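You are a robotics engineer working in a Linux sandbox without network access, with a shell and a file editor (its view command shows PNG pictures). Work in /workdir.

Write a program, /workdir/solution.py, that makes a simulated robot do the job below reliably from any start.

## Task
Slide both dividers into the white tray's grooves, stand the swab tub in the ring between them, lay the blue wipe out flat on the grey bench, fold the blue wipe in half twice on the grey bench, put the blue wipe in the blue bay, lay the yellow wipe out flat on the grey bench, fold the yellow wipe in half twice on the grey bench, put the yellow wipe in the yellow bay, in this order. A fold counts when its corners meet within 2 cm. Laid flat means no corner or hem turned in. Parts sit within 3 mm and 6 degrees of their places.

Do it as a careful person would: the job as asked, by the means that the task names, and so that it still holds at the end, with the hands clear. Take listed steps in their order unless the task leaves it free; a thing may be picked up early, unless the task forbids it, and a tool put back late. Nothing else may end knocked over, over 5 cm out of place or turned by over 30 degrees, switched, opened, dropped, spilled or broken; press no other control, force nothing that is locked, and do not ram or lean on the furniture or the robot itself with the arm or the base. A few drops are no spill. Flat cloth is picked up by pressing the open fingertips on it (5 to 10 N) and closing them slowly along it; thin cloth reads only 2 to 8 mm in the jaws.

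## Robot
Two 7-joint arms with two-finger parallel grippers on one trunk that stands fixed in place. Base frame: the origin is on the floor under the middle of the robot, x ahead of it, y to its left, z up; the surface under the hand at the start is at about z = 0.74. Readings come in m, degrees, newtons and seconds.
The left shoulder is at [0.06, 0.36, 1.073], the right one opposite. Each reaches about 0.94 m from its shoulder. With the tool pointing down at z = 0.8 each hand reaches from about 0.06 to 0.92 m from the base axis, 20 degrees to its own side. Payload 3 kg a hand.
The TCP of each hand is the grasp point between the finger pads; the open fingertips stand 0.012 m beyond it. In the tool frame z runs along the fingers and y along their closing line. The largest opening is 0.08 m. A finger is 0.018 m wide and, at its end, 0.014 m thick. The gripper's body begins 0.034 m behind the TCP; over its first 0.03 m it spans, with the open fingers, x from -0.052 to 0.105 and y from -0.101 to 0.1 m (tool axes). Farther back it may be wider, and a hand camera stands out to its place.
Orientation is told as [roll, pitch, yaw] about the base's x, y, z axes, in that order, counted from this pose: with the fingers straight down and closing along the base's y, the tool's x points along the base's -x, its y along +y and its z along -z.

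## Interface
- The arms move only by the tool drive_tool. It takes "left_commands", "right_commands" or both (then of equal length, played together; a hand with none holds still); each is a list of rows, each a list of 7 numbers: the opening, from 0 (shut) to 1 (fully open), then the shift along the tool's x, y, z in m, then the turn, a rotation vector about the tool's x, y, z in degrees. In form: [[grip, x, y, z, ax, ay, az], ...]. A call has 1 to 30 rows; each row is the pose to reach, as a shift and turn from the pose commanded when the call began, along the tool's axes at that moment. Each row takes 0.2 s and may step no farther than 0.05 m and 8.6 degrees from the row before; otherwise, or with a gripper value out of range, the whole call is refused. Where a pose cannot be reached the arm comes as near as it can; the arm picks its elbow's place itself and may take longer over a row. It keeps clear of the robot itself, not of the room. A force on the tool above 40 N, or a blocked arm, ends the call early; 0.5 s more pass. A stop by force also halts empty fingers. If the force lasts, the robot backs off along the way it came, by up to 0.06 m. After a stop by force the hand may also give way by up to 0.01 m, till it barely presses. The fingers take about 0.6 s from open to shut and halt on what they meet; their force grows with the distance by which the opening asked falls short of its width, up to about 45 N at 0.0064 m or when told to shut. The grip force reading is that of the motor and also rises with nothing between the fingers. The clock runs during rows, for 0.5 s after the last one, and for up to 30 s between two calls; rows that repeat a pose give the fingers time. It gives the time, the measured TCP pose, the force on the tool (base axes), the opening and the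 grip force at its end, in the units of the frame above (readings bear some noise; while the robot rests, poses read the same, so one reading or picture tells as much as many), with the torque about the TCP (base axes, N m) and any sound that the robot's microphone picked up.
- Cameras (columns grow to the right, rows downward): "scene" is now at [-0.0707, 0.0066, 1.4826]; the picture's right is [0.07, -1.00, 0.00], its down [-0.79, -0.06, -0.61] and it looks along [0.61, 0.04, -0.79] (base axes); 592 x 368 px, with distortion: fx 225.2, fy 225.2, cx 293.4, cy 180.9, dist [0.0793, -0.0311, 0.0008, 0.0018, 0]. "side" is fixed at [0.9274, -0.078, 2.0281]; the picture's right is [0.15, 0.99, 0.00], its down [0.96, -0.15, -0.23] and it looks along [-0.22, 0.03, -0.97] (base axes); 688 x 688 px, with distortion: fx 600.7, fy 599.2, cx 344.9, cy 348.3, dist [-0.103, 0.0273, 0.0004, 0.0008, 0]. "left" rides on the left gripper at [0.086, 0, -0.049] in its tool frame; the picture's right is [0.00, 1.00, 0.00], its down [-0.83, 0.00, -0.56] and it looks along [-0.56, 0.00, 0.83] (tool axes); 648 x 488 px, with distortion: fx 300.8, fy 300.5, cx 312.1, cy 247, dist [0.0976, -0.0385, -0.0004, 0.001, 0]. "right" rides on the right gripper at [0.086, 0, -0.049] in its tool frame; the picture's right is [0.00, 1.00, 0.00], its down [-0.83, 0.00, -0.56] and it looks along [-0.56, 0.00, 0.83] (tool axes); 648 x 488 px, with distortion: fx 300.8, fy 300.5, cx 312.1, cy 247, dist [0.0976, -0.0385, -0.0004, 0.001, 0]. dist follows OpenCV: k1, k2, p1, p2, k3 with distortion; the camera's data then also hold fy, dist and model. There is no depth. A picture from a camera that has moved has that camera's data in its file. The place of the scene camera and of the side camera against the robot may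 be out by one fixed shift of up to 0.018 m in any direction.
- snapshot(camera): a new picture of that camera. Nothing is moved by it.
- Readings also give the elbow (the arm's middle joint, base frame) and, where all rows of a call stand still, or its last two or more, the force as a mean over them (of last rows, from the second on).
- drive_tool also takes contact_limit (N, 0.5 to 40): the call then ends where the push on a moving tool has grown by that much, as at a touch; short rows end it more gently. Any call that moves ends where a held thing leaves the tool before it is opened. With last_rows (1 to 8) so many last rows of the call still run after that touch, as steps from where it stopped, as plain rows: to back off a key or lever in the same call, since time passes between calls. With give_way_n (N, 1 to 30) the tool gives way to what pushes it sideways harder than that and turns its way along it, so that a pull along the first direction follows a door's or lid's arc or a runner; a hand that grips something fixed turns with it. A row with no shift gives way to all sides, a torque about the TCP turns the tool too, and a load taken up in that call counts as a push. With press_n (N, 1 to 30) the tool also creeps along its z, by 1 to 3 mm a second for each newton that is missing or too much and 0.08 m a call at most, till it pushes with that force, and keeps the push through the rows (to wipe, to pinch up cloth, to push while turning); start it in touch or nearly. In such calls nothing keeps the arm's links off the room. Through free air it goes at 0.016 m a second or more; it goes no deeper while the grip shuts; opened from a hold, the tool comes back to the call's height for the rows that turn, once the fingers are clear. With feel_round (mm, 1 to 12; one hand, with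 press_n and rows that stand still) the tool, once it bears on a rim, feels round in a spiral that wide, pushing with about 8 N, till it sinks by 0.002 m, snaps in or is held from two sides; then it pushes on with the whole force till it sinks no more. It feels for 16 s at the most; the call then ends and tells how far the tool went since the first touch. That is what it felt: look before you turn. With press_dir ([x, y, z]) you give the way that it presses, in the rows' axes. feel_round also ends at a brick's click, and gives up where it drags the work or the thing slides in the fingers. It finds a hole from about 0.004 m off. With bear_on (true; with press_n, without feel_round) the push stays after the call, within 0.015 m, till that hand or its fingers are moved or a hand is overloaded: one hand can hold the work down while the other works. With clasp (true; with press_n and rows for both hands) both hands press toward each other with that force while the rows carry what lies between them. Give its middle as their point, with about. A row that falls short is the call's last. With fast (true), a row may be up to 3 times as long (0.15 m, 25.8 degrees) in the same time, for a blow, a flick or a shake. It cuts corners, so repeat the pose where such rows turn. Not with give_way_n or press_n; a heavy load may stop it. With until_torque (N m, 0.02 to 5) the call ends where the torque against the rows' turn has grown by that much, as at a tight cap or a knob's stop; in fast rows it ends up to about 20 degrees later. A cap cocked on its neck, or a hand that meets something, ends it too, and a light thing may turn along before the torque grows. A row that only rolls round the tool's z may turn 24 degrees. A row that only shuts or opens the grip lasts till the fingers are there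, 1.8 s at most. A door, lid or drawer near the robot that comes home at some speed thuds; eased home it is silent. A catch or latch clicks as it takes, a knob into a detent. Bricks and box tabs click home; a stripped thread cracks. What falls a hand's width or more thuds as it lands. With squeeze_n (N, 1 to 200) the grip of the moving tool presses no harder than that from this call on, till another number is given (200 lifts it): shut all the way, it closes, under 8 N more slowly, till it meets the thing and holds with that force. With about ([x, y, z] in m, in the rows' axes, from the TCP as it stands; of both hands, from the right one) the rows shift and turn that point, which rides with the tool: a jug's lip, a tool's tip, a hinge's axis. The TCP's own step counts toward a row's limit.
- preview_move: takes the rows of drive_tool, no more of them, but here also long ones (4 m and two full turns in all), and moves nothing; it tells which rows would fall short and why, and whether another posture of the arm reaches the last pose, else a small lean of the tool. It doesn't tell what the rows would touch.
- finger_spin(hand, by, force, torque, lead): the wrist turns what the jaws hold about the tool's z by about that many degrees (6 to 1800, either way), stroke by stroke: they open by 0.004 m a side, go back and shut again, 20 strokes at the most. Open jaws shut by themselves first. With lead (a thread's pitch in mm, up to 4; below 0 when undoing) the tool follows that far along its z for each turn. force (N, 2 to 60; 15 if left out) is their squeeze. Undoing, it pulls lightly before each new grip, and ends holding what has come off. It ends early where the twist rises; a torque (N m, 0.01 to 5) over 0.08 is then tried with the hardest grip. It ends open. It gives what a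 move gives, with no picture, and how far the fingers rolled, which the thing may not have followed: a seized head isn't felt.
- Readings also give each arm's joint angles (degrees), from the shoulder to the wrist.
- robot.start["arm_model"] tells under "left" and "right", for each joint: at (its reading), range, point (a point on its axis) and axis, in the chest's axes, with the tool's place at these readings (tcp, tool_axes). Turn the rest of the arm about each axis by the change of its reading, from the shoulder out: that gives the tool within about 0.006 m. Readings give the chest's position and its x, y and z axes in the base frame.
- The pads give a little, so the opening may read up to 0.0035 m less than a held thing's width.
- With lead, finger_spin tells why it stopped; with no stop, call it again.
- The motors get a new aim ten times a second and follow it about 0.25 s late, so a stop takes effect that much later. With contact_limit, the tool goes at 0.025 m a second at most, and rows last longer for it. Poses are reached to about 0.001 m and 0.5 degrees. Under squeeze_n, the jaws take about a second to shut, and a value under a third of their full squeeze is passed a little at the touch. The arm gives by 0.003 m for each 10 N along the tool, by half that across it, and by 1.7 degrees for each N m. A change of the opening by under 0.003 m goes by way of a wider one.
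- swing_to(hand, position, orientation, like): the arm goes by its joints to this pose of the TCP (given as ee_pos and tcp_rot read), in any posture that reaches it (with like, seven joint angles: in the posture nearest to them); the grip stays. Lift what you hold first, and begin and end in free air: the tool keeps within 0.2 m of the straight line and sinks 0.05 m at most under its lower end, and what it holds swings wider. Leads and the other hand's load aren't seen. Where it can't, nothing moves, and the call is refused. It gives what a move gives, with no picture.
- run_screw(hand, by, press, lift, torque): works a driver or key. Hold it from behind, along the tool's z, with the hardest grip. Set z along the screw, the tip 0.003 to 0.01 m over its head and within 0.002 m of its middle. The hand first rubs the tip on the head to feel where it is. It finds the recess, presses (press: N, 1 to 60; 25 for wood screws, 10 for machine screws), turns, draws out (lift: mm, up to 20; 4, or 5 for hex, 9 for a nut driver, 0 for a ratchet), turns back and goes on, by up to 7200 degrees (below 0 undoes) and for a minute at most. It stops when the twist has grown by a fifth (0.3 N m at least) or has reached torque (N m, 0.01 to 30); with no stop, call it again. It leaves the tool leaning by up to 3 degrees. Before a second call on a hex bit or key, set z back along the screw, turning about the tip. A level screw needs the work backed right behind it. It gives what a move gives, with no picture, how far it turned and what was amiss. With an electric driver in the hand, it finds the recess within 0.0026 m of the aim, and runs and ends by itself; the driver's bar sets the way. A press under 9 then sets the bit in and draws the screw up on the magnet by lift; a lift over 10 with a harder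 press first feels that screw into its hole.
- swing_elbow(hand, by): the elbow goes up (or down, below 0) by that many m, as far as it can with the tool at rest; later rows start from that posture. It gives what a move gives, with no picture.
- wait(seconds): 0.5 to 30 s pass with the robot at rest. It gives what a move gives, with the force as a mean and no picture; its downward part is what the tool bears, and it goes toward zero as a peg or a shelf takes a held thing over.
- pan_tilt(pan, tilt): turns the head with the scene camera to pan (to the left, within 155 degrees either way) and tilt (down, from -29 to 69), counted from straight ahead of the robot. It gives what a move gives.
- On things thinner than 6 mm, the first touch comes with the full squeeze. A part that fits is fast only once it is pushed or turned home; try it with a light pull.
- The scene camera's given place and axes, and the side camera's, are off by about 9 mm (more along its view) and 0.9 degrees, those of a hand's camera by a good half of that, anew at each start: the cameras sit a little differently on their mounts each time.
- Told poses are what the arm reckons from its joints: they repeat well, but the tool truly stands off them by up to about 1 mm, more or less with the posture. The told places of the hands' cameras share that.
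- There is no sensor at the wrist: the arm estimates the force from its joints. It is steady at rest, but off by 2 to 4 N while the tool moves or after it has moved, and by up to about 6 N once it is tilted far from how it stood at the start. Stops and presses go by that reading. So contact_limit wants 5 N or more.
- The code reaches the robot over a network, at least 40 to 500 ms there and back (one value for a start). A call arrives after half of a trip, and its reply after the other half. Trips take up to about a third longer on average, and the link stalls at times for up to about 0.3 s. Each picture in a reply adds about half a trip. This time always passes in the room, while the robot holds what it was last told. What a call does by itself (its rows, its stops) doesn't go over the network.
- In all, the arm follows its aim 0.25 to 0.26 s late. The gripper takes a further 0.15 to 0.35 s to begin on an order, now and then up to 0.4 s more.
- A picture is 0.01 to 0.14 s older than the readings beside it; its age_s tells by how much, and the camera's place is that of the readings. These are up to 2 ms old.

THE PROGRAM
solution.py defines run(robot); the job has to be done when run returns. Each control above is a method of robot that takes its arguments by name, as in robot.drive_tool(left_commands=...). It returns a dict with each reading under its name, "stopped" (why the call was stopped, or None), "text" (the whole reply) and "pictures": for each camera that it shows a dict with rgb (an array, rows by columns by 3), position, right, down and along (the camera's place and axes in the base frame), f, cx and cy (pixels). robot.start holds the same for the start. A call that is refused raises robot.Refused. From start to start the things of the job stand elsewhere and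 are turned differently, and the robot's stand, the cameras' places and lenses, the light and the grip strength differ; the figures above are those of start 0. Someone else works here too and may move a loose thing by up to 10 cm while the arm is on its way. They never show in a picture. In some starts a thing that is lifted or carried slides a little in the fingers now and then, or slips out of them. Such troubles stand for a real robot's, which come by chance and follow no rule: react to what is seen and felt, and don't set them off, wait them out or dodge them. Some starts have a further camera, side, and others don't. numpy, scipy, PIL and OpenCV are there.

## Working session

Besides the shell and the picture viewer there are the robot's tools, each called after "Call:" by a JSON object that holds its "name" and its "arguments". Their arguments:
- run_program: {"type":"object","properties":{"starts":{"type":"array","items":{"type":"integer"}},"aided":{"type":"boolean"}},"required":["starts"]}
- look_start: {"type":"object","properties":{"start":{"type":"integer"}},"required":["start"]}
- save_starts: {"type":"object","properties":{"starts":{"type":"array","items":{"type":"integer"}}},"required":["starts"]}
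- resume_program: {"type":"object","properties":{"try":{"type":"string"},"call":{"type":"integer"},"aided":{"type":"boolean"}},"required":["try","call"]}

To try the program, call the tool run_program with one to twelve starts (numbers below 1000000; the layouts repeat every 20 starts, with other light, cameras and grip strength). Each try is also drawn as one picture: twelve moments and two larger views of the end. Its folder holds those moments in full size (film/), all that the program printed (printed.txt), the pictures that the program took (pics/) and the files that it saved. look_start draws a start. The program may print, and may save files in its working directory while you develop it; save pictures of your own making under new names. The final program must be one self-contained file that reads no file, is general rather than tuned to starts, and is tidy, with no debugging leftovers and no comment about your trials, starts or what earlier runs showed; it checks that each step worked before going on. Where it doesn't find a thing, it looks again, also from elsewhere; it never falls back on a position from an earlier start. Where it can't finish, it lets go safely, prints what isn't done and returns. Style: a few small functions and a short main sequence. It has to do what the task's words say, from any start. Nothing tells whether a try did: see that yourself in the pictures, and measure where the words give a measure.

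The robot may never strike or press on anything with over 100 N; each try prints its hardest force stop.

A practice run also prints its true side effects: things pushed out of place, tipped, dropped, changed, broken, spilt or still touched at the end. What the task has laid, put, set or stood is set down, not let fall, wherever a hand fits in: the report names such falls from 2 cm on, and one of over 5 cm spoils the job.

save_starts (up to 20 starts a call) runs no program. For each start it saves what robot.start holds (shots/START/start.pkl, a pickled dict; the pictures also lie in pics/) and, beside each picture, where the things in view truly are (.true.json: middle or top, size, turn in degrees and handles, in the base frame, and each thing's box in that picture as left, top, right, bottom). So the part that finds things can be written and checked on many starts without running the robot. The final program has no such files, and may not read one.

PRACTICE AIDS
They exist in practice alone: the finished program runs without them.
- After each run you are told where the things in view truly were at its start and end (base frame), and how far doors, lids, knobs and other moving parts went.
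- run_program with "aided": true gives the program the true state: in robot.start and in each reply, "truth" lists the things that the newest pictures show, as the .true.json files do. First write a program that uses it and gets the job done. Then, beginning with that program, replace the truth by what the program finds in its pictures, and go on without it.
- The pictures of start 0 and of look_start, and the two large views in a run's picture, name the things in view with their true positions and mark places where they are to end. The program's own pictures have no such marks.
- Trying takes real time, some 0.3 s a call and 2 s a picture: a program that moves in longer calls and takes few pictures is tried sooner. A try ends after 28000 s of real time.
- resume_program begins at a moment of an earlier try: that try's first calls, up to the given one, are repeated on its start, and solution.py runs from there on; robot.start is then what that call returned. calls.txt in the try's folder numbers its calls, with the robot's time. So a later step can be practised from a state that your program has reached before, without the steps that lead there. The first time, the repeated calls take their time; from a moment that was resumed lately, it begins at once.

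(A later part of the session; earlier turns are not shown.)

```bash
cd /workdir && cat src/c_see.py src/d_cloth.py
```

```text
# ---------------------------------------------------------------- seeing a wipe

WIPE = 0.245        # side of a wipe
CELL = 0.001        # grain of the map of the bench


class Shape:
    """The silhouette of a wipe on the bench, around a place, as far as the views show it."""

    def __init__(self, views, colour, around, hidden=None, z=BENCH + 0.003, reach=0.26):
        self.origin = at_height(np.asarray(around) - reach, z)
        cells = self.points(np.moveaxis(np.indices([int(2 * reach / CELL)] * 2)[::-1], 0, -1))
        cover, self.seen = np.ones(cells.shape[:2], np.float32), np.zeros(cells.shape[:2], bool)
        for view in views:
            pixels = np.float32(view.pixels(cells))
            free = ((pixels > 2) & (pixels < np.array(view.rgb.shape[1::-1]) * [1, 0.65] - 3)).all(2)
            coloured = cv2.remap(view.cover(colour), pixels, None, cv2.INTER_LINEAR)
            cover[free] = np.minimum(cover, coloured)[free]
            self.seen |= free
        if hidden:
            self.seen &= ~hidden(cells)
        _, labels, stats, _ = cv2.connectedComponentsWithStats(np.uint8(cover * self.seen > 0.5))
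        sizes = np.r_[0, stats[1:, cv2.CC_STAT_AREA]]
        if sizes.max() < 300:
            raise Failed(f"the {colour} wipe is not where it was")
        rim = outline(labels == sizes.argmax())
        self.mask = cv2.fillPoly(np.zeros(labels.shape, np.uint8), [np.int32(rim)], 1)
        self.share = self.mask.sum() * (CELL / WIPE) ** 2
        self.middle = self.points(np.argwhere(self.mask).mean(0)[::-1])
        rim = gaussian_filter1d(rim[::-1], 1.2, axis=0, mode="wrap")
        run = np.r_[0, np.cumsum(gap(rim, np.roll(rim, -1, 0)))]
        rim = np.transpose([np.interp(np.arange(run[-1]), run, np.r_[c, c[0]]) for c in rim.T])
        inner = cv2.erode(np.uint8(self.seen), np.ones((7, 7)), borderValue=0)
        self.real = inner[tuple(np.int32(rim.round()).T[::-1])] > 0
        self.rim = self.points(rim)

    def points(self, cells):
        return self.origin + CELL * np.insert(np.asarray(cells, float), 2, 0, axis=-1)

    def inside(self, near, depth=0.04):
        """The place nearest to a point that lies so deep within the silhouette, or as deep as any."""
        deep = CELL * cv2.distanceTransform(self.mask, cv2.DIST_L2, 5)
        places = self.points(np.argwhere(deep >= min(depth, deep.max()))[:, ::-1])
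        return places[gap(places, near).argmin()]

    def quad(self):
        """The corners, anticlockwise, of the four straight sides that fit the outline best."""
        rim = self.rim[self.real, :2]
        turn = cv2.minAreaRect(np.float32(rim))[2]
        outward = np.array([way(turn + 90 * k)[:2] for k in range(4)])
        reach = rim @ outward.T
        nearest = (reach - np.percentile(reach, 95, axis=0)).argmax(1)
        lines = []
        for k in range(4):
            side = rim[nearest == k] if (nearest == k).sum() > 5 else rim
            u, v, x, y = cv2.fitLine(np.float32(side / CELL), cv2.DIST_HUBER, 0, 0.01, 0.001)[:, 0]
            lines.append([v, -u, (u * y - v * x) * CELL])
        meets = np.cross(lines, np.roll(lines, -1, 0))
        return np.c_[meets[:, :2] / (meets[:, 2:] + 1e-9), np.full(4, BENCH)]

    def lack(self):
        """The heading of the side on which the outline falls shortest of the whole square that fits it best."""
        rim, fits = self.rim[::3], []
        for turn in range(360):
            axes = np.array([way(turn), way(turn + 90)])
            across = rim @ axes.T
            middle = across.min(0) + WIPE / 2
            depth = WIPE / 2 - np.abs(across - middle).max(1)
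            fits.append((np.abs(np.minimum(depth - 0.002, 0.01)).sum(), turn, middle @ axes))
        _, turn, middle = min(fits)
        side = box((1,), np.linspace(-1, 1, 13), (0,)) * WIPE / 2
        return max(turn + np.arange(0, 360, 90), key=lambda out: gap(placed(frame(middle, out), side)[:, None], rim).min(1).sum())


# ---------------------------------------------------------------- handling a wipe

TOUCH = BENCH + FINGERTIP + 0.002       # height of the TCP with the fingertips on a wipe
WORK = np.array([0.40, 0.01, BENCH])    # where both arms work freely side by side
EDGE = 0.225                            # of the bench, toward the robot
GIVE = 0.0003                           # of an arm along its tool, for each newton
ASIDE = {"left": tool((0.52, 0.33, 0.85), -30), "right": tool((0.46, -0.36, 0.82), 10)}


def raised(poses, height):
    """The poses with the fingertips that high over a wipe."""
    return {hand: shifted(pose, (TOUCH + height - pose[2, 3]) * UP) for hand, pose in poses.items()}


def abreast(middle, half, facing, height=0.0, lean=0.0, toe=(90, 90)):
    """Both hands back to back, each half from the middle and turned in by its toe."""
    pair = frame(at_height(middle, TOUCH + height), facing)
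    return {hand: pair @ tool([0, SIDE[hand] * half, 0], -SIDE[hand] * turn, -lean) for hand, turn in zip(HANDS, toe)}


def carry(rig, *stations, step=0.025):
    """Follows the stations, and goes on where a jolt or a slip stops the move."""
    for _ in range(4):
        start = {hand: rig.pose(hand) for hand in stations[0]}
        if not rig.follow(*stations, step=step):
            return
        hand = next(iter(start))
        places = np.array([station[hand][:3, 3] for station in (start, *stations)])
        off = np.linalg.norm(places - rig.place(hand), axis=1)
        stations = stations[np.argmin(off[:-1] + off[1:] - np.linalg.norm(np.diff(places, axis=0), axis=1)):]
    raise Failed("an arm is blocked")


def approach(rig, poses, opening, height=0.055):
    """Brings the hands over the poses, keeping low where they come near the trunk."""
    rig.opening.update(dict.fromkeys(poses, opening))
    over = raised(poses, height)
    halfway = {}
    for hand, pose in over.items():
        start, end = coordinates(hand, rig.pose(hand)), coordinates(hand, pose)
        middle = (start + end) / 2
        halfway[hand] = tool(middle[:3] - abs(start[2] - end[2]) / 4 * UP, *middle[3:])
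    rig.follow(halfway, over)
    return all(gap(rig.place(hand), pose[:3, 3]) < 0.006 for hand, pose in over.items())


def press(rig, poses, force, under=0.0015):
    """Sets the fingertips down with about that force, told by how far the arms give."""
    rig.follow(raised(poses, 0.018))
    aim = raised(poses, -under)
    if rig.follow(aim, step=0.005):
        aim = {hand: rig.pose(hand) for hand in poses}
    bear_down(rig, {hand: force - (rig.place(hand)[2] - aim[hand][2, 3]) / GIVE for hand in poses})


def bear_down(rig, forces):
    rig.follow({hand: shifted(rig.pose(hand), -GIVE * force * UP) for hand, force in forces.items()})


def lift_off(rig, hands, height=0.05):
    carry(rig, raised({hand: rig.pose(hand) for hand in hands}, height))


def survey(rig, colour, tray, place, hand="left", distance=0.41):
    """Looks down on the wipe with one hand's camera, the other hand aside."""
    other = HANDS[hand == "left"]
    if gap(rig.place(other), ASIDE[other][:3, 3]) > 0.02:
        approach(rig, {other: ASIDE[other]}, OPEN, ASIDE[other][2, 3] - TOUCH)
    elsewhere = [(0.62, 0.25), (0.45, 0.05), (0.72, 0.05), (0.5, 0.4)]
    for attempt in range(7):
        pose = overlook(hand, at_height(place, BENCH), distance if place[0] < 0.55 else 0.32)
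        approach(rig, {hand: pose}, OPEN, pose[2, 3] - TOUCH)
        try:
            shape = Shape([rig.look(hand)], colour, at_height(place, BENCH), lambda points: in_tray(tray, points) | (points[..., 0] < 0.225))
        except Failed:
            if not elsewhere:
                raise
            place = elsewhere.pop(0)
            continue
        if shape.real.all() or gap(shape.middle, place) < 0.02:
            break
        place = shape.middle
    mark("survey", shape)  # DEV
    return shape


def sides_of(quad):
    return gap(quad, np.roll(quad, -1, 0))


def is_even(shape, folds, slack=0.0):
    """Whether the outline is that of a wipe which lies flat, or is folded corner on corner so many times."""
    quad = shape.quad()
    sizes = np.sort(sides_of(quad)) / WIPE * np.repeat([(1, 1), (2, 1), (2, 2)][folds], 2)
    strays = max(abs(cv2.pointPolygonTest(np.float32(quad[:, :2]), tuple(point[:2]), True)) for point in shape.rim[::3])
    blunt = gap(quad[:, None], shape.rim).min(1).max()
    if shape.share > 0.85 or folds: mark("    even?", folds, round(shape.share, 3), mm(sides_of(quad)), mm(strays), mm(blunt))  # DEV
    return (sizes.min() > (0.963, 0.93, 0.86)[folds] - slack and sizes.max() < 1.06 + slack and shape.share * 2 ** folds > 0.93
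            and strays < 0.008 + slack / 20 and blunt < (0.011 if folds else 0.008) + slack / 12)


def midlines(quad):
    """The two lines that join the middles of opposite sides: across from right to left, and along from near to far."""
    middles = (quad + np.roll(quad, -1, 0)) / 2
    across, along = sorted((middles[::2], middles[1::2]), key=lambda line: abs(unit(line[0] - line[1])[0]))
    return across[across[:, 1].argsort()], along[along[:, 0].argsort()]


def drag(rig, grab, yaw, opening, *path, hand="left"):
    """Presses the fingertips on the wipe and slides it along a path of places, each with a turn."""
    poses = {hand: tool(grab, yaw)}
    approach(rig, poses, opening, 0.07)
    press(rig, poses, 5)
    z = rig.place(hand)[2]
    carry(rig, *({hand: tool(at_height(goal, z), yaw + turn)} for goal, turn in path), step=0.02)
    lift_off(rig, poses, 0.07)


def slide(rig, grab, goal, turn, hand="left"):
    """Shifts and turns the wipe as a whole."""
    yaw = (heading(grab - SHOULDER[hand]) + heading(goal - SHOULDER[hand]) - turn) / 2
    drag(rig, grab, yaw, OPEN, (goal, turn), hand=hand)
    mark("slide", round(turn), round(gap(grab, goal), 2))  # DEV


def fetch(rig, shape):
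    """Slides the wipe to the work place, first toward the robot and so clear of the other wipe."""
    grab = shape.inside(shape.middle + 0.3 * way(-120), 0.018)
    yaw = heading(grab + WORK - 2 * SHOULDER["left"])
    drag(rig, grab, yaw, 0.015, ((0.46, max(grab[1], 0.03)), 0), (WORK - [0.06, 0.08, 0], 0))
    mark("fetch")  # DEV


def scrape(rig, shape, outward, behind):
    """Slides one side of the wipe over the bench's edge and back, which hangs and scrapes its folds out."""
    grab = shape.inside(shape.middle - behind * way(outward), 0.04 if shape.share > 0.6 else 0.025)
    turn = wrap(180 - outward)
    path = [(placed(frame(WORK, part), grab - shape.middle), part) for part in np.linspace(0, turn, 4)[1:]]
    y = path[-1][0][1]
    drag(rig, grab, -55 - turn / 2, 0.05 if shape.share > 0.6 else 0.02, *path, ((EDGE + 0.04, y), turn), ((WORK[0] + behind, y), turn))
    mark("scrape", round(outward), behind)  # DEV


def lay_flat(rig, colour, tray, place):
    """Brings the wipe to the work place and spreads it there, square to the robot; gives its shape."""
    share, skew = 0, -0.002
    for attempt in range(20):
        shape, place = survey(rig, colour, tray, place), WORK
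        if gap(shape.middle, WORK) > 0.15:
            fetch(rig, shape)
        elif not is_even(shape, 0, 0.002 * max(attempt - 5, 0)):
            stalled = abs(shape.share - share) < 0.015
            if (stalled or attempt == 0) and shape.share < 0.6:
                shake_out(rig, shape.inside(shape.middle + way(90 * attempt + 45), 0.02))
            else:
                scrape(rig, shape, shape.lack() + 90 * stalled, 0.06)
        else:
            quad = shape.quad()
            (right, left), (near, far) = midlines(quad)
            turn = 94 - heading(left - right)
            if (far - near) @ unit(left - right) < skew:
                skew, turn = (far - near) @ unit(left - right) - 0.002, turn - 90 * np.sign(turn)
            elif abs(turn) < 11 and gap(shape.middle, WORK) < 0.035:
                return shape
            slide(rig, shape.middle, WORK, turn)
        share = shape.share
    raise Failed(f"the {colour} wipe could not be laid flat")


def pinch(rig, poses, force, still=(0, 0, 0), smooth=True):
    """Pinches up the wipe under each hand; a finger on the side that still points to stays in its place."""
    press(rig, poses, force)
    for _ in range(4):
        commands = {}
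        count = max(2, int(max(rig.width(hand) for hand in poses) / 0.0032))
        for hand, pose in poses.items():
            width, side = rig.width(hand), np.round(pose[:3, 1] @ still)
            commands[hand + "_commands"] = [[width * (1 - k / count) / OPEN, 0.0002 * (k % 2), side * width / 2 * (k - 1) / count, 0, 0, 0, 0]
                                            for k in range(1, count + 1)]
        if smooth:
            rig.state = rig.robot.drive_tool(**commands)
            rig.opening.update(dict.fromkeys(poses, 0.0))
        else:
            rig.grip(poses, 0.0, 4)
        if not rig.state["stopped"]:
            break
        bear_down(rig, dict.fromkeys(poses, force))
    rig.grip(poses, 0.0)
    return np.array([rig.width(hand) for hand in poses])


def let_go(rig, hands, opening):
    """Opens the fingers along the wipe, which smooths out the pinch."""
    rig.grip(hands, opening, 2)
    if rig.state["stopped"]:
        rig.grip(hands, opening)


def take_up(rig, poses, opening, least, inward=np.zeros(3), force=8, smooth=True):
    """Pinches the wipe and lifts it a little; lets go again unless each hold reads at least so thick."""
    approach(rig, poses, opening)
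    widths = pinch(rig, poses, force, inward, smooth)
    lifted = raised({hand: shifted(pose, (opening / 2 + 0.012) * inward) for hand, pose in poses.items()}, 0.04)
    rec("shut", widths=widths, look=list(poses))  # DEV
    if widths.min() > least:
        carry(rig, lifted, step=0.012)
        if min(rig.width(hand) for hand in poses) > least:
            return True
        carry(rig, raised(poses, 0), step=0.012)
    mark("missed", widths)  # DEV
    let_go(rig, poses, opening)
    lift_off(rig, poses)
    return False


def tilted(pose, toward, angle):
    """The pose with the fingers swung by an angle toward a level direction."""
    return nudged(pose, np.r_[0, 0, 0, np.radians(angle) * np.cross(toward, UP) @ pose[:3, :3]])


def trail(rig, poses, back, *path, step=0.018):
    """Leads the hands along a path: how far back from the poses, how high, and how far the fingers swing back."""
    carry(rig, *(raised({hand: shifted(tilted(pose, back, tilt), behind * back) for hand, pose in poses.items()}, height)
                 for behind, height, tilt in path), step=step)


def shake_out(rig, grab):
    """Lifts the wipe by its top layer, so that its folds fall open, and trails it down again."""
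    if take_up(rig, {"left": tool(grab, -45)}, 0.03, 0.001):
        drape(rig, "left")
    mark("shake")  # DEV


def drape(rig, hand):
    """Trails a hanging wipe down on the work place."""
    path = ((0.56, 0.3), (0.52, 0.22), (0.42, 0.1), (0.33, 0.03), (0.3, 0.006))
    carry(rig, *({hand: tool((x, WORK[1], TOUCH + height), -90 * SIDE[hand])} for x, height in path))
    let_go(rig, [hand], 0.04)
    lift_off(rig, [hand], 0.06)
```

```bash
cd /workdir && cat src/e_fold.py; cat dev/harness.py; cat dev/x_b6.py
```

```text
# ---------------------------------------------------------------- folding and stowing a wipe

CORNER = 135        # heading of the loose corners of a wipe that has been folded twice


def crease(shape, inset):
    """Middle, half length and facing of the line across the wipe on which the hands take it."""
    (right, left), _ = midlines(shape.quad())
    return (left + right) / 2, max(gap(left, right) / 2 - inset, 0.046), heading(left - right) - 90


def sight(rig, colour, tray, shape, inset, opening, lean):
    """Brings both hands over the crease and finds it anew from both sides."""
    middle, _, facing = crease(shape, inset)
    approach(rig, abreast(middle, 0.083, facing, lean=lean), opening, 0.125)
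    return Shape([rig.look(hand) for hand in HANDS], colour, middle, lambda points: in_tray(tray, points), reach=0.17)


def fold_once(rig, colour, tray, shape):
    """Lifts the flat wipe by its middle line, so that it hangs in half, and trails it down again."""
    begin("F1"); rec("far", shape)  # DEV
    shape = sight(rig, colour, tray, shape, 0.022, 0.03, 0)
    middle, half, facing = crease(shape, 0.022)
    pair_up(rec("pre", shape, mid=middle, facing=facing), middle, facing, 1); V["pics"] = 0  # DEV
    if take_up(rig, abreast(middle, half, facing), 0.03, 0.00175):
        poses = abreast(WORK - [0.04, 0, 0], half, 0)
        trail(rig, poses, way(0), (0.04, 0.1, 0), (0.17, 0.15, 0), step=0.025)
        trail(rig, poses, way(0), (0.17, 0.12, 0), (0.11, 0.088, 0), (0.06, 0.05, 0), (0, 0.006, 0))
        let_go(rig, poses, 0.035)
        trail(rig, poses, way(0), (0, 0.003, 0), (-0.04, 0.003, 0), (-0.04, 0.023, 0), (-0.02, 0.06, 0), step=0.01)
    shape = survey(rig, colour, tray, WORK)
    rec("post", shape)  # DEV
    return shape


def fold_again(rig, colour, tray, shape):
    """Turns the halved wipe lengthwise, its loose edges to the left, and halves it in the same way."""
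    p = begin("F2", op=pick(0.064, 0.067), off=pick(0.0, 0.0015))  # DEV
    for _ in range(3):
        across, _ = sorted(midlines(shape.quad()), key=lambda line: gap(*line))
        facing = wrap(heading(across[1] - across[0]) - 60, 180) - 30
        if -8 < facing < 15 and gap(shape.middle, WORK) < 0.04:
            break
        slide(rig, across.mean(0), WORK, 4 - facing)
        shape = survey(rig, colour, tray, WORK)
    shape = sight(rig, colour, tray, shape, 0.017, p["op"], 9)
    middle, half, facing = crease(shape, 0.017)
    middle = middle + p["off"] * way(0)
    pair_up(rec("pre", shape, mid=middle, facing=facing + 180), middle, facing + 180, 2)  # DEV
    if take_up(rig, abreast(middle, half, facing, lean=9), p["op"], 0.0027):
        poses = abreast(WORK + [0.05, 0, 0], half, 0, lean=9)
        trail(rig, poses, way(180), (0.05, 0.12, 0))
        rec("hang")  # DEV
        trail(rig, poses, way(180), (0.07, 0.135, 25), (0.13, 0.135, 50), (0.245, 0.13, 50), (0.245, 0.083, 50), step=0.025)
        trail(rig, poses, way(180), (0.19, 0.07, 50), (0.14, 0.052, 48), (0.06, 0.045, 44), (0.04, 0.034, 37), (0.02, 0.018, 25))
        let_go(rig, poses, 0.035)
        trail(rig, poses, way(180), (-0.015, 0.018, 25), (-0.02, 0.04, 0), (0, 0.06, 0), step=0.01)
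    carry(rig, abreast(WORK, half + 0.05, 0, 0.06, 9))
    shape = survey(rig, colour, tray, WORK, "right", 0.28)
    rec("post", shape, back=way(180)); V["pics"] = 1  # DEV
    return shape


def take_corner(rig, shape, p):
    """Closes the right hand round the four loose corners, which gathers them, and lifts the folded wipe."""
    quad = shape.quad()
    quad = np.roll(quad, -(quad @ way(CORNER)).argmax(), 0)
    out = unit(unit(quad[0] - quad[1]) + unit(quad[0] - quad[3]))
    poses = {"right": tool(quad[0] - p["depth"] * out, heading(out))}
    rec("pre", shape, back=out)  # DEV
    approach(rig, poses, OPEN)
    press(rig, poses, 0.5, 0.003)
    for _ in range(3):
        w = rig.width("right") / OPEN
        rig.state = rig.robot.drive_tool(right_commands=[[min(w, 1) * (1 - k / 20), 0.0002 * (k % 2), 0, 0, 0, 0, 0] for k in range(1, 21)])
        if not rig.state["stopped"]:
            break
    rig.grip(poses, 0.0)
    rec("shut", widths=np.array([rig.width("right")]), look=["right"], back=out)  # DEV
    trail(rig, poses, -out, (0.012, 0.04, 0), (0.06, 0.16, 0))
    rec("held", widths=np.array([rig.width("right")]), back=out)  # DEV


def set_down(rig, corner, p):
    """Lays the folded wipe down with its loose corners at a frame whose x points out over them."""
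    poses, back, floor = {"right": corner @ tool([-p["depth"], 0, 0])}, -corner[:3, 0], corner[2, 3] - BENCH
    h = p["h"]
    trail(rig, poses, back, (0.045, 0.15, 0), (0.04, 0.085, 0), *([(0.02, 0.045, 0)] if h < 0.03 else []), (0, floor + h + 0.008, 0), (0, floor + h, 0))
    rec("down", back=-back)  # DEV
    let_go(rig, poses, 0.035 if h < 0.03 else 0.07)
    rec("open", back=-back)  # DEV
    if h < 0.03:
        trail(rig, poses, back, (0, 0.025, 0), step=0.01)
        rig.opening["right"] = 0.07
        trail(rig, poses, back, (0, 0.045, 0), (0, 0.045, 0), (0, 0.045, 0), (0, 0.08, 0), (0.055, 0.08, 0))
    else:
        trail(rig, poses, back, (0, 0.08, 0), (0.055, 0.08, 0))
    rec("off", back=-back)  # DEV
    rig.grip(poses, 0.0)
    trail(rig, poses, back, *((behind, floor + height, 0) for behind in (0.055, 0.04, 0.026, 0.013, 0, -0.012)
                              for height in (0.034, 0.012, 0.002, 0.002, 0.034)), (-0.012, 0.06, 0), step=0.022)


def neaten(rig, colour, tray, shape, **kw):
    p = begin("hop", **dict(dict(depth=pick(0.022, 0.028), h=pick(0.004, 0.02, 0.042)), **kw))  # DEV
    take_corner(rig, shape, p)
    set_down(rig, frame(WORK + [0, 0.035, 0], CORNER), p)
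    shape = survey(rig, colour, tray, WORK + [0.05, -0.02, 0], "right", 0.28)
    rec("post", shape, back=way(CORNER))  # DEV
    return shape


def bay_corner(tray, colour):
    side = np.sign(BAY[colour])
    return tray @ frame([0.066, side * 0.174, 0], side * 45)


def cross_to(rig, tray, colour):
    """Takes the right hand high over the tray's parts to a bay."""
    carry(rig, raised({"right": rig.pose("right")}, 0.2), raised({"right": tray @ tool([0, 0.15, 0])}, 0.25),
          raised({"right": bay_corner(tray, colour) @ tool([-0.07, 0, 0])}, 0.25))


def put_in_bay(rig, colour, tray, shape, **kw):
    p = begin("bay", **dict(dict(depth=pick(0.022, 0.028), h=pick(0.004, 0.02, 0.042)), **kw))  # DEV
    take_corner(rig, shape, p)
    cross_to(rig, tray, colour)
    set_down(rig, bay_corner(tray, colour), p)
    rig.travel("right", tool(placed(tray, [0, BAY[colour], 0.25]), 0, 15))
    shape = Shape([rig.look("right")], colour, placed(tray, [0, BAY[colour], 0]), z=FLOOR + 0.003, reach=0.1)
    rec("post", shape, back=bay_corner(tray, colour)[:3, 0])  # DEV
    return shape


def take_back(rig, colour, tray):
    """Brings a wipe that lies badly in its bay back to the work place."""
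    rig.opening["right"] = 0.04
    pose = bay_corner(tray, colour) @ tool([-0.06, 0, FINGERTIP])
    rig.travel("right", shifted(pose, 0.035 * UP))
    rig.move("right", pose, contact_limit=8)
    rig.grip(["right"], 0.0, 4)
    rig.grip(["right"], 0.0)
    lift_off(rig, ["right"], 0.36)
    drape(rig, "right")
    mark("back")  # DEV


def find_wipe(rig, colour, tray):
    found = [middle for middle, blob in spot(rig.look("scene"), colour, BENCH + 0.015, 20) if not in_tray(tray, middle)]
    return found[0] if found else WORK


# ================= development harness =================
import builtins, time, pickle, traceback
_log = None
def print(*a, **k):
    global _log
    if _log is None:
        _log = open("log.txt", "w")
    builtins.print(*a, **k, file=_log); _log.flush()
np.set_printoptions(precision=4, suppress=True, linewidth=200)
VIEWS = []
class Spy:
    def __init__(self, robot):
        self._r = robot; self.start = robot.start; self.Refused = robot.Refused; self.n = 0; self.truth = robot.start.get("truth"); self.last = robot.start
        self.elbow = [0, 0]
    def __getattr__(self, name):
        f = getattr(self._r, name)
        def call(**kw):
            r = f(**kw); self.n += 1
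            if r.get("truth") is not None and name == "snapshot": self.truth = r["truth"]
            if name == "snapshot":
                p = dict(r["pictures"][kw["camera"]]); p.pop("rgb")
                VIEWS.append(dict(n=self.n, cam=kw["camera"], pic=p, truth=r.get("truth"), fix=RIG.fix.get(kw["camera"]) if RIG else None, state={k: v for k, v in self.last.items() if k[:5] in ("left_", "right")}))
                print(f"[{self.n}] snap {kw['camera']} #{len(VIEWS)-1}")
            elif "clock" in r and "left_ee_pos" in r:
                self.last = r
                self.elbow = [max(self.elbow[0], r["left_elbow"][1]), min(self.elbow[1], r["right_elbow"][1])]
                hs = [h for h in HANDS if h + "_commands" in kw or kw.get("hand") == h]
                o = {k: v for k, v in kw.items() if "commands" not in k}
                extra = [l for l in r["text"].split("\n") if not l.startswith(("left_", "right_", "clock", "chest", "head", "left joints", "right joints", "stops so far", "hardest press"))]
                print(f"[{self.n}] t{r['clock']} {name if name != 'drive_tool' else ''}{o or ''}", *[f"{h[0]}:{r[h+'_ee_pos']}{r[h+'_tcp_rot']} F{r[h+'_force']} w{r[h+'_gripper_width']} ey{r[h+'_elbow'][1]:.2f} j{[int(j) for j in r[h+'_joint angles']]}".replace(", ", ",") for h in hs], *[" !! " + e[:150] for e in extra])
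            else:
                print(f"[{self.n}] {name}", r["text"][:300])
            return r
        return call
RIG = None
def true(name, rig=None):
    if RIG.robot.truth is None: return []
    RIG.robot.snapshot(camera="side")
    return [t for t in RIG.robot.truth if t["name"] == name]
def note(*a):
    print(*a); builtins.print(*a)
def run(robot):
    global RIG
    t = time.time()
    spy = Spy(robot)
    RIG = Rig(spy)
    try:
        experiment(RIG)
    except Exception:
        print(traceback.format_exc()); note(traceback.format_exc()[-150:])
    pickle.dump(VIEWS, open("views.pkl", "wb"))
    note("real", round(time.time() - t), "elbows", spy.elbow)

LAYOUTS = np.array([[0.5614, 0.2642, 0.9982], [0.5837, 0.2151, 0.989], [0.4935, 0.2104, 1.0358], [0.5667, 0.2768, 1.0218], [0.5899, 0.2548, 1.057], [0.4728, 0.2177, 1.0291], [0.6048, 0.2848, 1.0611], [0.5467, 0.231, 1.0385], [0.6288, 0.2162, 1.0805], [0.6068, 0.3269, 1.0164], [0.5048, 0.2366, 1.064], [0.5453, 0.2087, 1.0472], [0.5826, 0.2271, 1.0307], [0.6056, 0.2264, 1.017], [0.4628, 0.2471, 1.0186], [0.4563, 0.256, 1.0283], [0.515, 0.2658, 1.0849], [0.5355, 0.2281, 0.9809], [0.5842, 0.266, 1.003], [0.5577, 0.2604, 1.0648]])
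def layout(rig):
    return int(np.argmin(np.linalg.norm(LAYOUTS - rig.robot.start["left_ee_pos"], axis=1)))
def corners_of(colour, tag=""):
    t = true(colour + " wipe")
    if not t: return None, None
    t = t[0]
    C = np.array(t["own_corners"])
    note(tag, "d01,12,23,30,02,13", [int(round(1000 * np.linalg.norm(C[i] - C[j]))) for i, j in ((0, 1), (1, 2), (2, 3), (3, 0), (0, 2), (1, 3))], t["lies_open"], t["top_z"])
    print(t)
    return C, np.array(t["centre"])

V = dict(colour="blue")
EVENTS = open("events.txt", "w") if False else None
def ev(*a):
    global EVENTS
    if EVENTS is None: EVENTS = open("events.txt", "w")
    s = " ".join(str(np.round(1000 * x, 1).tolist()).replace(" ", "") if isinstance(x, np.ndarray) else str(x) for x in a)
    print("EV", s); builtins.print(s, file=EVENTS); EVENTS.flush()
def mm(x):
    return str(np.round(1000 * np.array(x)).astype(int).tolist()).replace(" ", "")
def cloth():
    t = [t for t in (RIG.robot.truth or []) if t["name"] == V["colour"] + " wipe"]
    return t[0] if t else None
def stack(t, turn=0):
    C = np.array(t["own_corners"])[V.get("order", [0, 1, 2, 3])]
    R = placed(frame([0, 0, 0], -turn), C - C[3])[:3]
    return f"d{mm(R[:, 0])} e{mm(R[:, 1])} z{mm(R[:, 2])} top {t['top_z']} WORST {mm(max(np.linalg.norm(C[i] - C[j]) for i, j in combinations(range(4), 2)))}"
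def mark(tag, *a):
    rig = RIG
    if tag == "survey":
        t = cloth(); s = [f"  see#{len(VIEWS)-1} t{rig.state['clock']:.0f} share {a[0].share:.2f}"]
        if t:
            C = np.array(t["own_corners"]); s += ["true", t["lies_open"], mm([np.linalg.norm(C[i] - C[j]) for i, j in ((0, 1), (1, 2), (2, 3), (3, 0), (0, 2), (1, 3))]), t["top_z"]]
        return ev(*s)
    if tag == "bay":
        t = true(V["colour"] + " wipe")
        if not t: return ev(tag, *a)
        C = np.array(t[0]["own_corners"])
        return ev("BAY", *a[1:], stack(t[0], a[0]))
    if tag in ("pre", "held", "folded"):
        t = true(V["colour"] + " wipe")
        if not t: return ev(" ", tag)
        C = np.array(t[0]["own_corners"])
        if tag == "pre":
            n, mid, d, e = a[0], a[1], way(a[2]), way(a[2] + 90)
            V["n"] = n
            far = [i for i in range(4) if (C[i] - mid) @ d > 0]
            if len(far) != 2: V["pairs"] = []; return ev("odd")
            V["pairs"] = [(i, [j for j in ((i + 1) % 4, (i - 1) % 4) if j not in far][0]) for i in far]
            V["pairs"].sort(key=(lambda p: p[0] not in V.get("top", ())) if n == 2 else (lambda p: -C[p[0]] @ e))
            if n == 1: V["top"] = far
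            else: (ot, ob), (it, ib) = V["pairs"]; V["order"] = [ot, it, ib, ob]
            V["line"] = [f"F{n} pre", mm([((C[i] + C[j] - 2 * mid) @ d, (C[i] - C[j]) @ e) for i, j in V["pairs"]])]
        elif tag == "held":
            if V["n"] == 2: ev("   held", *a, stack(t[0]))
        elif V["n"] == 2: ev(*V["line"], stack(t[0]))
        elif V["pairs"]: ev(*V["line"], "fold", mm([(C[i] - C[j])[:2] for i, j in V["pairs"]]), "WORST", mm(max(np.linalg.norm(C[i] - C[j]) for i, j in V["pairs"])))
        return
    ev(tag, *a)

def both_calibrated(rig, parts=False):
    tray = find_tray(rig)
    if parts:
        try:
            insert_divider(rig, tray, GROOVES[0], 2)
            insert_divider(rig, tray, GROOVES[1], 1)
            stand_tub(rig, tray)
        except Failed as e:
            note("RIGID", e); release(rig)
    rig.travel("right", tool([0.6, -0.4, 0.92]))
    approach(rig, {"right": ASIDE["right"]}, OPEN, 0.066)
    over = placed(tray, [-0.04, 0.15, 0.2])
    calibrate(rig, "left", tray, [tool(over, -20), tool(over, -85, -10), tool(over, -150)], 0.0005)
    return tray

RECS = []
def begin(kind, **par):
    RECS.append(dict(kind=kind, par=par, t=RIG.state["clock"], colour=V["colour"], cycle=V.get("cycle")))
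    return par
def rec(tag, shape=None, look=(), **kw):
    if not RECS: return
    for hand in look:
        if V.get("pics", 1): RIG.look(hand)
    if shape is None:
        t = true(V["colour"] + " wipe"); t = t[0] if t else None
    else:
        t = cloth(); kw.update(quad=shape.quad(), rim=np.float32(shape.rim[:, :2]), share=shape.share)
    if t: kw.update(C=np.array(t["own_corners"]), top=t["top_z"], open=t["lies_open"])
    RECS[-1][tag] = dict(kw, n=RIG.robot.n, poses={h: RIG.pose(h) for h in HANDS})
    RECS[-1]["order"] = V.get("order"); RECS[-1]["pairs"] = V.get("pairs")
    pickle.dump(RECS, open("recs.pkl", "wb"))
    return kw.get("C")
def worst(C):
    return max(np.linalg.norm(C[i] - C[j]) for i, j in combinations(range(4), 2))
def pair_up(C, mid, facing, n):
    d, e = way(facing), way(facing + 90)
    far = [i for i in range(4) if (C[i] - mid) @ d > 0]
    if len(far) != 2 or (far[0] - far[1]) % 2 == 0: V["pairs"] = None; return
    V["pairs"] = [(i, [j for j in ((i + 1) % 4, (i - 1) % 4) if j not in far][0]) for i in far]
    V["pairs"].sort(key=(lambda p: p[0] not in V.get("top", ())) if n == 2 else (lambda p: -C[p[0]] @ e))
    if n == 1: V["top"] = far
    else: (ot, ob), (it, ib) = V["pairs"]; V["order"] = [ot, it, ib, ob]
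RNG = None
def pick(*a):
    global RNG
    if RNG is None: RNG = np.random.default_rng(int(sum(np.asarray(p["rgb"]).sum() for p in RIG.robot.start.get("pictures", {}).values())) + 1)
    return a[RNG.integers(len(a))]

def cycle(rig, colour, tray, place):
    for attempt in range(3):
        begin("flat")
        shape, place = lay_flat(rig, colour, tray, place), WORK
        rec("post", shape)
        shape = fold_once(rig, colour, tray, shape)
        if not is_even(shape, 1): ev("BAD1"); continue
        shape = fold_again(rig, colour, tray, shape)
        if shape.share > 0.3: ev("BAD2"); continue
        for k in range(2):
            shape = neaten(rig, colour, tray, shape)
            if is_even(shape, 2):
                return put_in_bay(rig, colour, tray, shape)
            ev("BAD3")

def experiment(rig):
    tray = both_calibrated(rig, True)
    for V["cycle"], colour in enumerate(("blue", "yellow", "yellow")):
        V["colour"] = colour
        ev("CYCLE")
        if V["cycle"] == 2:
            if rig.state["clock"] > 750: break
            colour = V["colour"] = pick("blue", "yellow")
            take_back(rig, colour, tray)
        cycle(rig, colour, tray, find_wipe(rig, colour, tray) if V["cycle"] < 2 else WORK)
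```

```bash
cd /workdir && cat src/b_parts.py; ls dev; cat dev/fl.py dev/flp.py; ls runs | tail -30
```

```text
# ---------------------------------------------------------------- the tray and its parts

FLOOR = BENCH + 0.004                       # top of the tray's floor
BAY = {"blue": 0.111, "yellow": -0.111}     # middles of the bays, along the tray
GROOVES = (-0.029, 0.029)
LABEL = (box((-0.0527, 0.0527), (-0.0527, 0.0527), (0,))[:, None] + disc(0.007, count=16)).reshape(-1, 3)
DIVIDER = [np.r_[box((-0.0015, 0.0015), (-0.0848, 0.0848), (0.004, 0.039)),
                 box((-0.0015, 0.0015), (-0.081, 0.081), (0.0,))],
           box((-0.006, 0.006), (-0.022, 0.022), (0.039, 0.057))]
LID = [np.r_[disc(0.021, 0.074), disc(0.021, 0.09)]]
ON_BENCH = np.array([0.02, 0.02, 1e-5, 1e-5, 1e-5, 0.3])    # how a standing thing may differ from a guess


def over_bench(point):
    return 0.2 < point[0] < 1.03 and abs(point[1]) < 0.7


def spot(view, colour, z, least=12):
    """The patches of a colour over the bench, each with its middle."""
    found = [(view.middle(blob, z), blob) for blob in view.blobs(colour, least)]
    return [(middle, blob) for middle, blob in found if over_bench(middle)]


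def guess_tray(view):
    """The tray's rough pose: a blue and a yellow label with white floor between them."""
    best, brightest = None, 1.15 * np.median(view.rgb)
    labels = [[middle for middle, blob in spot(view, colour, FLOOR, 40) if 0.007 < view.area(blob, FLOOR) < 0.018]
              for colour in BAY]
    for blue, yellow in product(*labels):
        pose = frame((blue + yellow) / 2, heading(blue - yellow) - 90)
        floor = view.pixels(placed(pose, box((-0.05, -0.04, 0.04, 0.05), (-0.01, 0, 0.01), (0,))))
        light = np.median(cv2.remap(view.rgb, np.float32([floor]), None, cv2.INTER_LINEAR).min(2))
        if abs(gap(blue, yellow) - 2 * BAY["blue"]) < 0.035 and light > brightest:
            best, brightest = pose, light
    return best


def label_edges(view, tray):
    edges = []
    for colour, y in BAY.items():
        near = [blob for middle, blob in spot(view, colour, FLOOR, 400)
                if gap(middle, placed(tray, [0, y, 0])) < 0.065]
        if near:
            edges.append((view, view.edge(near[0], colour), LABEL + [0, y, 0]))
    return edges


def calibrate(rig, hand, tray, poses, doubt):
    """Fits the hand camera's mounting error and the tray's pose to the labels seen from the poses."""
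    edges = []
    for pose in poses:
        rig.travel(hand, pose)
        edges += label_edges(rig.look(hand), tray)
    if len(edges) <= len(poses):
        return None

    def residuals(x):
        return np.concatenate([misfit(nudged(view.told, x[:6]), rays, [placed(nudged(tray, x[6:]), label)])
                               for view, rays, label in edges])

    x, share = solve(residuals, [0.003] * 3 + [0.004] * 3 + [doubt, doubt, 1e-4, 1e-6, 1e-6, 5 * doubt])
    print("calib", hand, np.round(x, 4), share)  # DEV
    if share < 0.7:
        return None
    rig.fix[hand] = x[:6]
    return nudged(tray, x[6:])


def find_tray(rig):
    """Finds the tray and calibrates the right hand's camera on it."""
    for lookout in (None, (0.6, -0.3, BENCH), (0.6, -0.1, BENCH)):
        if lookout:
            rig.travel("right", viewpoint(lookout, 0.45, 0, 15))
        tray = guess_tray(rig.look("right" if lookout else "scene"))
        if tray is not None:
            poses = [viewpoint(tray[:3, 3], *how) for how in ((0.3, -65, 10), (0.25, 0, 0), (0.3, 65, 10), (0.33, 0, 22))]
            tray = calibrate(rig, "right", tray, poses, 0.02)
        if tray is not None:
            return tray
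    raise Failed("the tray was not found")


def fit_things(view, colour, blobs, model, guesses, spread):
    """Refines the poses of like things by the outlines of their patches; gives them and the share that fits."""
    rays = np.concatenate([view.edge(blob, colour) for blob in blobs] + [np.empty((0, 3))])
    if len(rays) < 20:
        return guesses, 0.0

    def poses(x):
        return [nudged(guess, part) for guess, part in zip(guesses, x.reshape(-1, 6))]

    x, share = solve(lambda x: misfit(view.pose, rays, [placed(p, solid) for p in poses(x) for solid in model]),
                     np.tile(spread, len(guesses)))
    print("fit", colour, [np.round(coordinates("right", p @ FINGERS_DOWN), 4).tolist() for p in poses(x)], round(share, 2))  # DEV
    return poses(x), share


def in_tray(tray, point):
    return (np.abs(placed(np.linalg.inv(tray), point)[..., :2]) < (0.09, 0.195)).all(-1)


def divider_in_rest(view, tray, count):
    """Pose of the nearest of so many dividers that stand in the rest."""
    blobs = [blob for middle, blob in spot(view, "red", BENCH + 0.03, 150) if not in_tray(tray, middle)]
    if not blobs:
        return None
    points = view.on_plane(np.argwhere(np.any(blobs, 0))[::5, ::-1], BENCH + 0.03)
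    yaw = wrap(heading(np.linalg.eigh(np.cov(points[:, :2].T))[1][:, 0]), 180)
    rest = frame(at_height(points.mean(0), BENCH + 0.006), yaw)
    guesses = [rest @ frame([0.044 * (k - (count - 1) / 2), 0, 0]) for k in range(count)]
    poses, share = fit_things(view, "red", blobs, DIVIDER, guesses, ON_BENCH)
    return poses[0] if share > 0.4 else None


def standing_tub(view):
    lids = spot(view, "green", BENCH + 0.085, 100)
    if not lids:
        return None
    middle, blob = lids[0]
    (pose,), share = fit_things(view, "green", [blob], LID, [frame(at_height(middle, BENCH))], ON_BENCH * [1, 1, 1, 1, 1, 1e-4])
    return pose if share > 0.3 else None


def holding(rig):
    return 0.035 < rig.width("right") < 0.048


def take(rig, find, grasp_of):
    """Homes in on a part with the right hand and lifts it; gives its pose in the hand, if it is held."""
    rig.opening["right"] = OPEN
    for _ in range(5):
        part = find(rig.look("right"))
        if part is None:
            return None
        grasp = grasp_of(part)
        hover = grasp @ frame([0, 0, -0.065])
        if np.linalg.norm(hover[:3, 3] - rig.place("right")) < 0.008:
            break
        rig.travel("right", hover, 0.12)
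    rig.opening["right"] = 0.066
    if not rig.move("right", hover, grasp, step=0.015):
        rig.grip(["right"], 0.0)
    held = np.linalg.inv(rig.pose("right")) @ part
    rig.move("right", shifted(rig.pose("right"), 0.03 * UP), step=0.01)
    return held if holding(rig) else None


def lower_into(rig, goal, rim, shifts):
    """Lowers the held part past a rim that high to its seat, trying to the sides where it lands on the rim."""
    for shift in shifts:
        over = shifted(goal, shift + (rim + 0.006) * UP)
        rig.move("right", shifted(rig.pose("right"), 0.002 * UP), over, step=0.012)
        if not holding(rig):
            return False
        rig.move("right", shifted(goal, shift - 0.003 * UP), contact_limit=8)
        print("depth short", rig.place("right") - goal[:3, 3])  # DEV
        if rig.place("right")[2] - goal[2, 3] < rim / 2:
            return True
    return False


def release(rig):
    rig.grip(["right"], 0.06)
    rig.move("right", shifted(rig.pose("right"), 0.07 * UP))


def pushed_home(rig, top):
    """Presses on a part with the shut fingers; tells whether its top is where it belongs."""
    rig.grip(["right"], 0.0)
    rig.travel("right", tool(top + (FINGERTIP + 0.025) * UP, -90), 0.13)
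    touched = rig.move("right", tool(top + (FINGERTIP - 0.008) * UP, -90), contact_limit=7)
    error = rig.place("right")[2] - FINGERTIP - top[2]
    print("pushed home", bool(touched), error)  # DEV
    rig.move("right", shifted(rig.pose("right"), 0.06 * UP))
    return touched and abs(error) < 0.003


def insert_divider(rig, tray, groove, count):
    for attempt in range(4):
        rig.opening["right"] = OPEN
        rig.travel("right", viewpoint(placed(tray, [0.17, 0, 0]), 0.36, 25 * (attempt % 2), 0))
        held = take(rig, lambda view: divider_in_rest(view, tray, count),
                    lambda divider: reaching("right", placed(divider, [0, 0, 0.054]), heading(divider[:3, 0])))
        seat = tray @ frame([0, groove, 0], -90)
        if held is None or not rig.travel("right", shifted(seat, 0.075 * UP) @ np.linalg.inv(held), 0.14):
            continue
        view = rig.look("right")
        (pose,), _ = fit_things(view, "red", view.blobs("red", 1000)[:1], DIVIDER, [rig.pose("right") @ held],
                                [0.002, 0.001, 0.008, 0.03, 0.002, 0.03])
        print("in hand change", np.round(coordinates("right", np.linalg.inv(rig.pose("right") @ held) @ pose @ FINGERS_DOWN), 4))  # DEV
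        sunk = (rig.pose("right") @ held)[2, 3] - pose[2, 3]
        shifts = np.outer([0, 1, -1, 2, -2, 3, -3], 0.0016 * seat[:3, 0])
        if not lower_into(rig, shifted(seat, sunk * UP) @ np.linalg.inv(held), 0.041, shifts):
            break
        release(rig)
        if pushed_home(rig, placed(seat, [0, 0, 0.057])):
            return
        break
    raise Failed("a divider could not be slid into its grooves")


def stand_tub(rig, tray):
    for attempt in range(4):
        rig.opening["right"] = OPEN
        lids = spot(rig.look("scene"), "green", BENCH + 0.08, 4)
        rig.travel("right", viewpoint(lids[0][0] if lids else (0.8, -0.05, BENCH), 0.3, 20, -10), 0.18)
        held = take(rig, standing_tub,
                    lambda tub: reaching("right", placed(tub, [0, 0, 0.068]), heading(tub[:3, 3] - SHOULDER["right"])))
        if held is None:
            continue
        goal = frame(tray[:3, 3], -90 - rig.state["right_tcp_rot"][2]) @ np.linalg.inv(held)
        if not rig.travel("right", shifted(goal, 0.075 * UP), 0.15):
            continue
        rig.look("right")  # DEV
        rig.move("right", shifted(goal, 0.035 * UP), step=0.012)
        rig.move("right", shifted(goal, -0.003 * UP), contact_limit=7)
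        print("depth short", rig.place("right") - goal[:3, 3])  # DEV
        release(rig)
        if pushed_home(rig, placed(tray, [0, 0, 0.09])):
            return
    raise Failed("the swab tub could not be stood in its ring")
an.py
base.py
cal0.pkl
cal0.py
cal1.pkl
cal13.pkl
cal2.pkl
corn.py
crum.py
e1.py
e2.py
f1.py
f2.py
feat.py
fl.py
flp.py
harness.py
lg.py
off.py
pics.py
res.py
sheet.py
show.py
steps.py
t1.py
t2.py
t3.py
t4.py
t5.py
t6.py
t7.py
t8.py
t9.py
vis0.py
x_air.py
x_b1.py
x_b2.py
x_b3.py
x_b4.py
x_b5.py
x_b6.py
x_cl1.py
x_cl2.py
x_cl3.py
x_cl4.py
x_cl5.py
x_cl6.py
x_cl7.py
x_cl8.py
x_common.py
x_cyc.py
x_drag.py
x_f2.py
x_fix.py
x_mid.py
x_one.py
x_parts.py
x_r.py
x_scr.py
x_sd.py
x_slide.py
x_t.py
x_tr.py
x_trial.py
import sys,glob,re
for f in sorted(glob.glob(f'/workdir/runs/{sys.argv[1]}*/events.txt')):
    o=[]
    for l in open(f):
        w=l.split()
        if 'see#' in l: o.append(str(int(round(100*float(w[3])))))
        elif w[0]=='even?': continue
        elif w[0]=='CYCLE': o.append('\n   ')
        else: o.append({'scrape':'c','slide':'l','fetch':'f','shake':'S','missed':'m'}.get(w[0],'['+w[0]+']'))
    print(f.split('start')[1].split('/')[0],' '.join(o).replace(' c ','c').replace(' l ','l').replace(' S ','S').replace(' f ','f'))
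from t6 import *
import re
ims=[]
for spec in sys.argv[2:]:
    st,a,b=spec.split(':'); d=glob.glob(f'/workdir/runs/{sys.argv[1]}_start{st}')[0]
    V=views(dict(dir=d)); L=[l for l in open(d+'/events.txt') if 'even?' not in l]
    seen=[(int(re.search(r'#(\d+)',l)[1]),l.split()[3],' '.join(L[i+1].split()[:2]) if i+1<len(L) else '') for i,l in enumerate(L) if 'see#' in l]
    for k,share,act in seen[int(a):int(b) if b else None]:
        v=V[k]; vw=S.View(dict(v['pic'],rgb=cv2.imread(v['file'])[...,::-1]),v['fix'])
        g=np.indices((300,300))*0.00115
        P=np.dstack([0.575-g[0],0.185-g[1],np.full((300,300),0.745)])
        im=cv2.remap(bgr(vw),np.float32(vw.pixels(P)),None,cv2.INTER_CUBIC)
        im=np.uint8(np.clip(im*(190/np.percentile(im,97)),0,255))
        cv2.putText(im,f"{st} {share} {act}",(4,16),0,0.55,(255,255,255),1); ims.append(im)
sheet(ims,cols=10,w=196)
042_start109
042_start111
042_start113
043_start66
044_start66
045_start112
045_start114
045_start115
045_start116
045_start117
045_start118
045_start119
045_start120
045_start121
045_start122
045_start130
045_start133
046_start66
047_start123
047_start124
047_start125
047_start126
047_start127
047_start128
047_start129
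047_start131
047_start134
047_start135
047_start140
047_start153
```

```bash
cd /workdir && python3 dev/fl.py 047 | cut -c1-330; cat runs/047_start134/printed.txt | head -30; ls runs/047_start134; nproc
```

```text
123 
    32f67c95c98l96c98 51l51 27 26 
    43f84c86c99 51l51 27 26 
    [back] 38S58c96c97c96c98 48 [BAD1] 48S35c35 mS36S29c33c53c64c71c87c98 50l50 26 26
124 
    36f52c57c59c65c99 51l51 27 26 
    43f79c89c100 51l51 26 26 
    [back] 36S37S35c36 mS36 mS37 mS36S35S28c31c34c35S33c51c77c90c87c97l97 50l51 27 27 [BAD3] 27 [BAD3] 27S30c30 mS30S47c55c55S37c54c73c78c97l91c96c94c96c96c96c97 50l50 26 27 [BAD3] 27 [BAD3] 27S31c33c36c35S43c45c45S44S40c50c69c90c98c98 50l50 27 26 [BAD3] 26 [BAD3]
125 
    36f40c76c96c99 51l50 27 26 
    41f80c98 51l51 26 26 
    [back] 28S44c44S37c50c55c58c58S34c36c36 mS36S55c73c94c98l93c98 50l50l50 26 25 [BAD3] 25 [BAD3] 25S43c48c53c64c64c62c64c64c62c61c59c63c63c61c59c62c61c61c59 c
126 
    35f37c83c98c98l94c98 50l50l50 28 27 [BAD3] 31 [BAD3] 31S51c59c94c95c95c96 50l50 27 27 
    37f78c98 50l50 28 28 [BAD3] 28 [BAD3] 28S35c36S33c33 mS33 mS33S35c42c44c45S34c36c38c42c46c47S41c70c78 c
127 
    37f44c75c100l99 51l52 27 26 
    41f80c86c100 51l52 27 25 
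    [back] 40S32c34c35S29c33c39c62c93c97l97 51l51 26 26
128 
    35f64c90c99l97c99 51l51 28 26 
    41f81c84c100 51l51 27 26 
    [back]
129 
    33f33S29c29 mS29 mS29 mS29S39c47c48S32c50c65c66c67c66c66c66c66c66 c
131 
    30f45c64c80c99l91c98 51l51 27 26 
    35f79c94c99 50l51 m 51 [BAD2] 51S52c93c98l97 50l51 27 26 
   
134 
    33f47c61c80c91c101 51l51 27 27 
    40f97c97c100 51l51 27 26 
    [back] 20S51c54c55 mS54 mS55S40c42c43S37c45c47c47S28c36c39c44c44S28c30 c
135 
    33f40f41S50c73c82c89c96 49l50 27 26 
    46f78c84c97 50 [BAD1] 50 mS49 mS49 mS49 mS49S40c45c46S22c23S31c35c39c44c48c48 mS49 mS49 mS48S45 c
140 
    30f41c44c45S39c51c51S27c28S31c32 mS32S30c34c44c46c46S31c32S32 S
153 
    34f65c95c99l97 51l51 27 25 
    42f82c97c100 51l51 26 26 
    [back] 38S44c45S39c41c42S37c48c73c99c100l98 52l51 27 26
on.py", line 770, in lay_flat
    raise Failed(f"the {colour} wipe could not be laid flat")
<run_path>.Failed: the yellow wipe could not be laid flat

real 2388 elbows [0.4501, -0.354]
calls.txt
events.txt
film
film.png
log.txt
pics
printed.txt
recs.pkl
solution.py
views.pkl
2
```

```bash
cd /workdir && cat dev/t6.py dev/sheet.py; python3 -c "import mujoco" 2>&1 | tail -1; sed -i 's/sheet(ims,cols=10,w=196)/import os\nsheet(ims,cols=int(os.environ.get("C",10)),w=int(os.environ.get("W",196)))/' dev/flp.py; cd dev && C=5 W=300 python3 flp.py 047 129:3:4 129:8:10 129:13:15 140:2:4 140:5:7 140:14:16 134:15:16 135:20:21 125:40:42
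```

```text
import sys; sys.path.insert(0,'/workdir/dev'); sys.path.insert(0,'/workdir')
from an import load
import solution as S, pickle, glob, os, cv2, numpy as np
from sheet import sheet
def views(r):
    V=pickle.load(open(r['dir']+'/views.pkl','rb'))
    for cam in ('left','right','scene'):
        fs=sorted(glob.glob(r['dir']+f'/pics/*_{cam}.png'),key=lambda f:int(os.path.basename(f).split('_')[0]))
        vs=[v for v in V if v['cam']==cam]
        for v,f in zip(vs,fs[-len(vs):]): v['file']=f
    return V
def view(r,tag,cam,back=0):
    v=[v for v in views(r) if v['cam']==cam and v['n']<=r[tag]['n']][-1-back]
    return S.View(dict(v['pic'],rgb=cv2.imread(v['file'])[...,::-1]),v['fix'])
def bgr(v): return np.uint8(np.clip(v.rgb[...,::-1]-8,0,255))
if __name__=='__main__':
    r=[r for r in load(sys.argv[1]) if f"{r['start']}.{r['cycle']}"==sys.argv[2] and r['kind']==sys.argv[3]][0]
    ims=[]
    for cam in ('left','right'):
        v=view(r,'pre',cam); ims+=[bgr(v),cv2.cvtColor(np.uint8(v.cover(r['colour'])*255),cv2.COLOR_GRAY2BGR)]
    sheet(ims,cols=4,w=400)
import sys,cv2,numpy as np,glob,os
def sheet(files,out='/workdir/v/a.png',cols=3,w=520):
    ims=[]
    for f in files:
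        im=cv2.imread(f) if isinstance(f,str) else f
        h=int(round(w*im.shape[0]/im.shape[1]))
        im=cv2.resize(im,(w,h),interpolation=cv2.INTER_AREA if w<im.shape[1] else cv2.INTER_CUBIC)
        if isinstance(f,str): cv2.putText(im,os.path.basename(f)[:-4],(4,16),0,0.5,(0,255,255),1)
        ims.append(im)
    H=max(i.shape[0] for i in ims)
    ims=[cv2.copyMakeBorder(i,0,H-i.shape[0],0,0,cv2.BORDER_CONSTANT) for i in ims]
    cols=min(cols,len(ims))
    while len(ims)%cols: ims.append(ims[0]*0)
    cv2.imwrite(out,np.vstack([np.hstack(ims[i:i+cols]) for i in range(0,len(ims),cols)]))
if __name__=='__main__':
    sheet(sys.argv[3:],cols=int(sys.argv[1]),w=int(sys.argv[2]))
```

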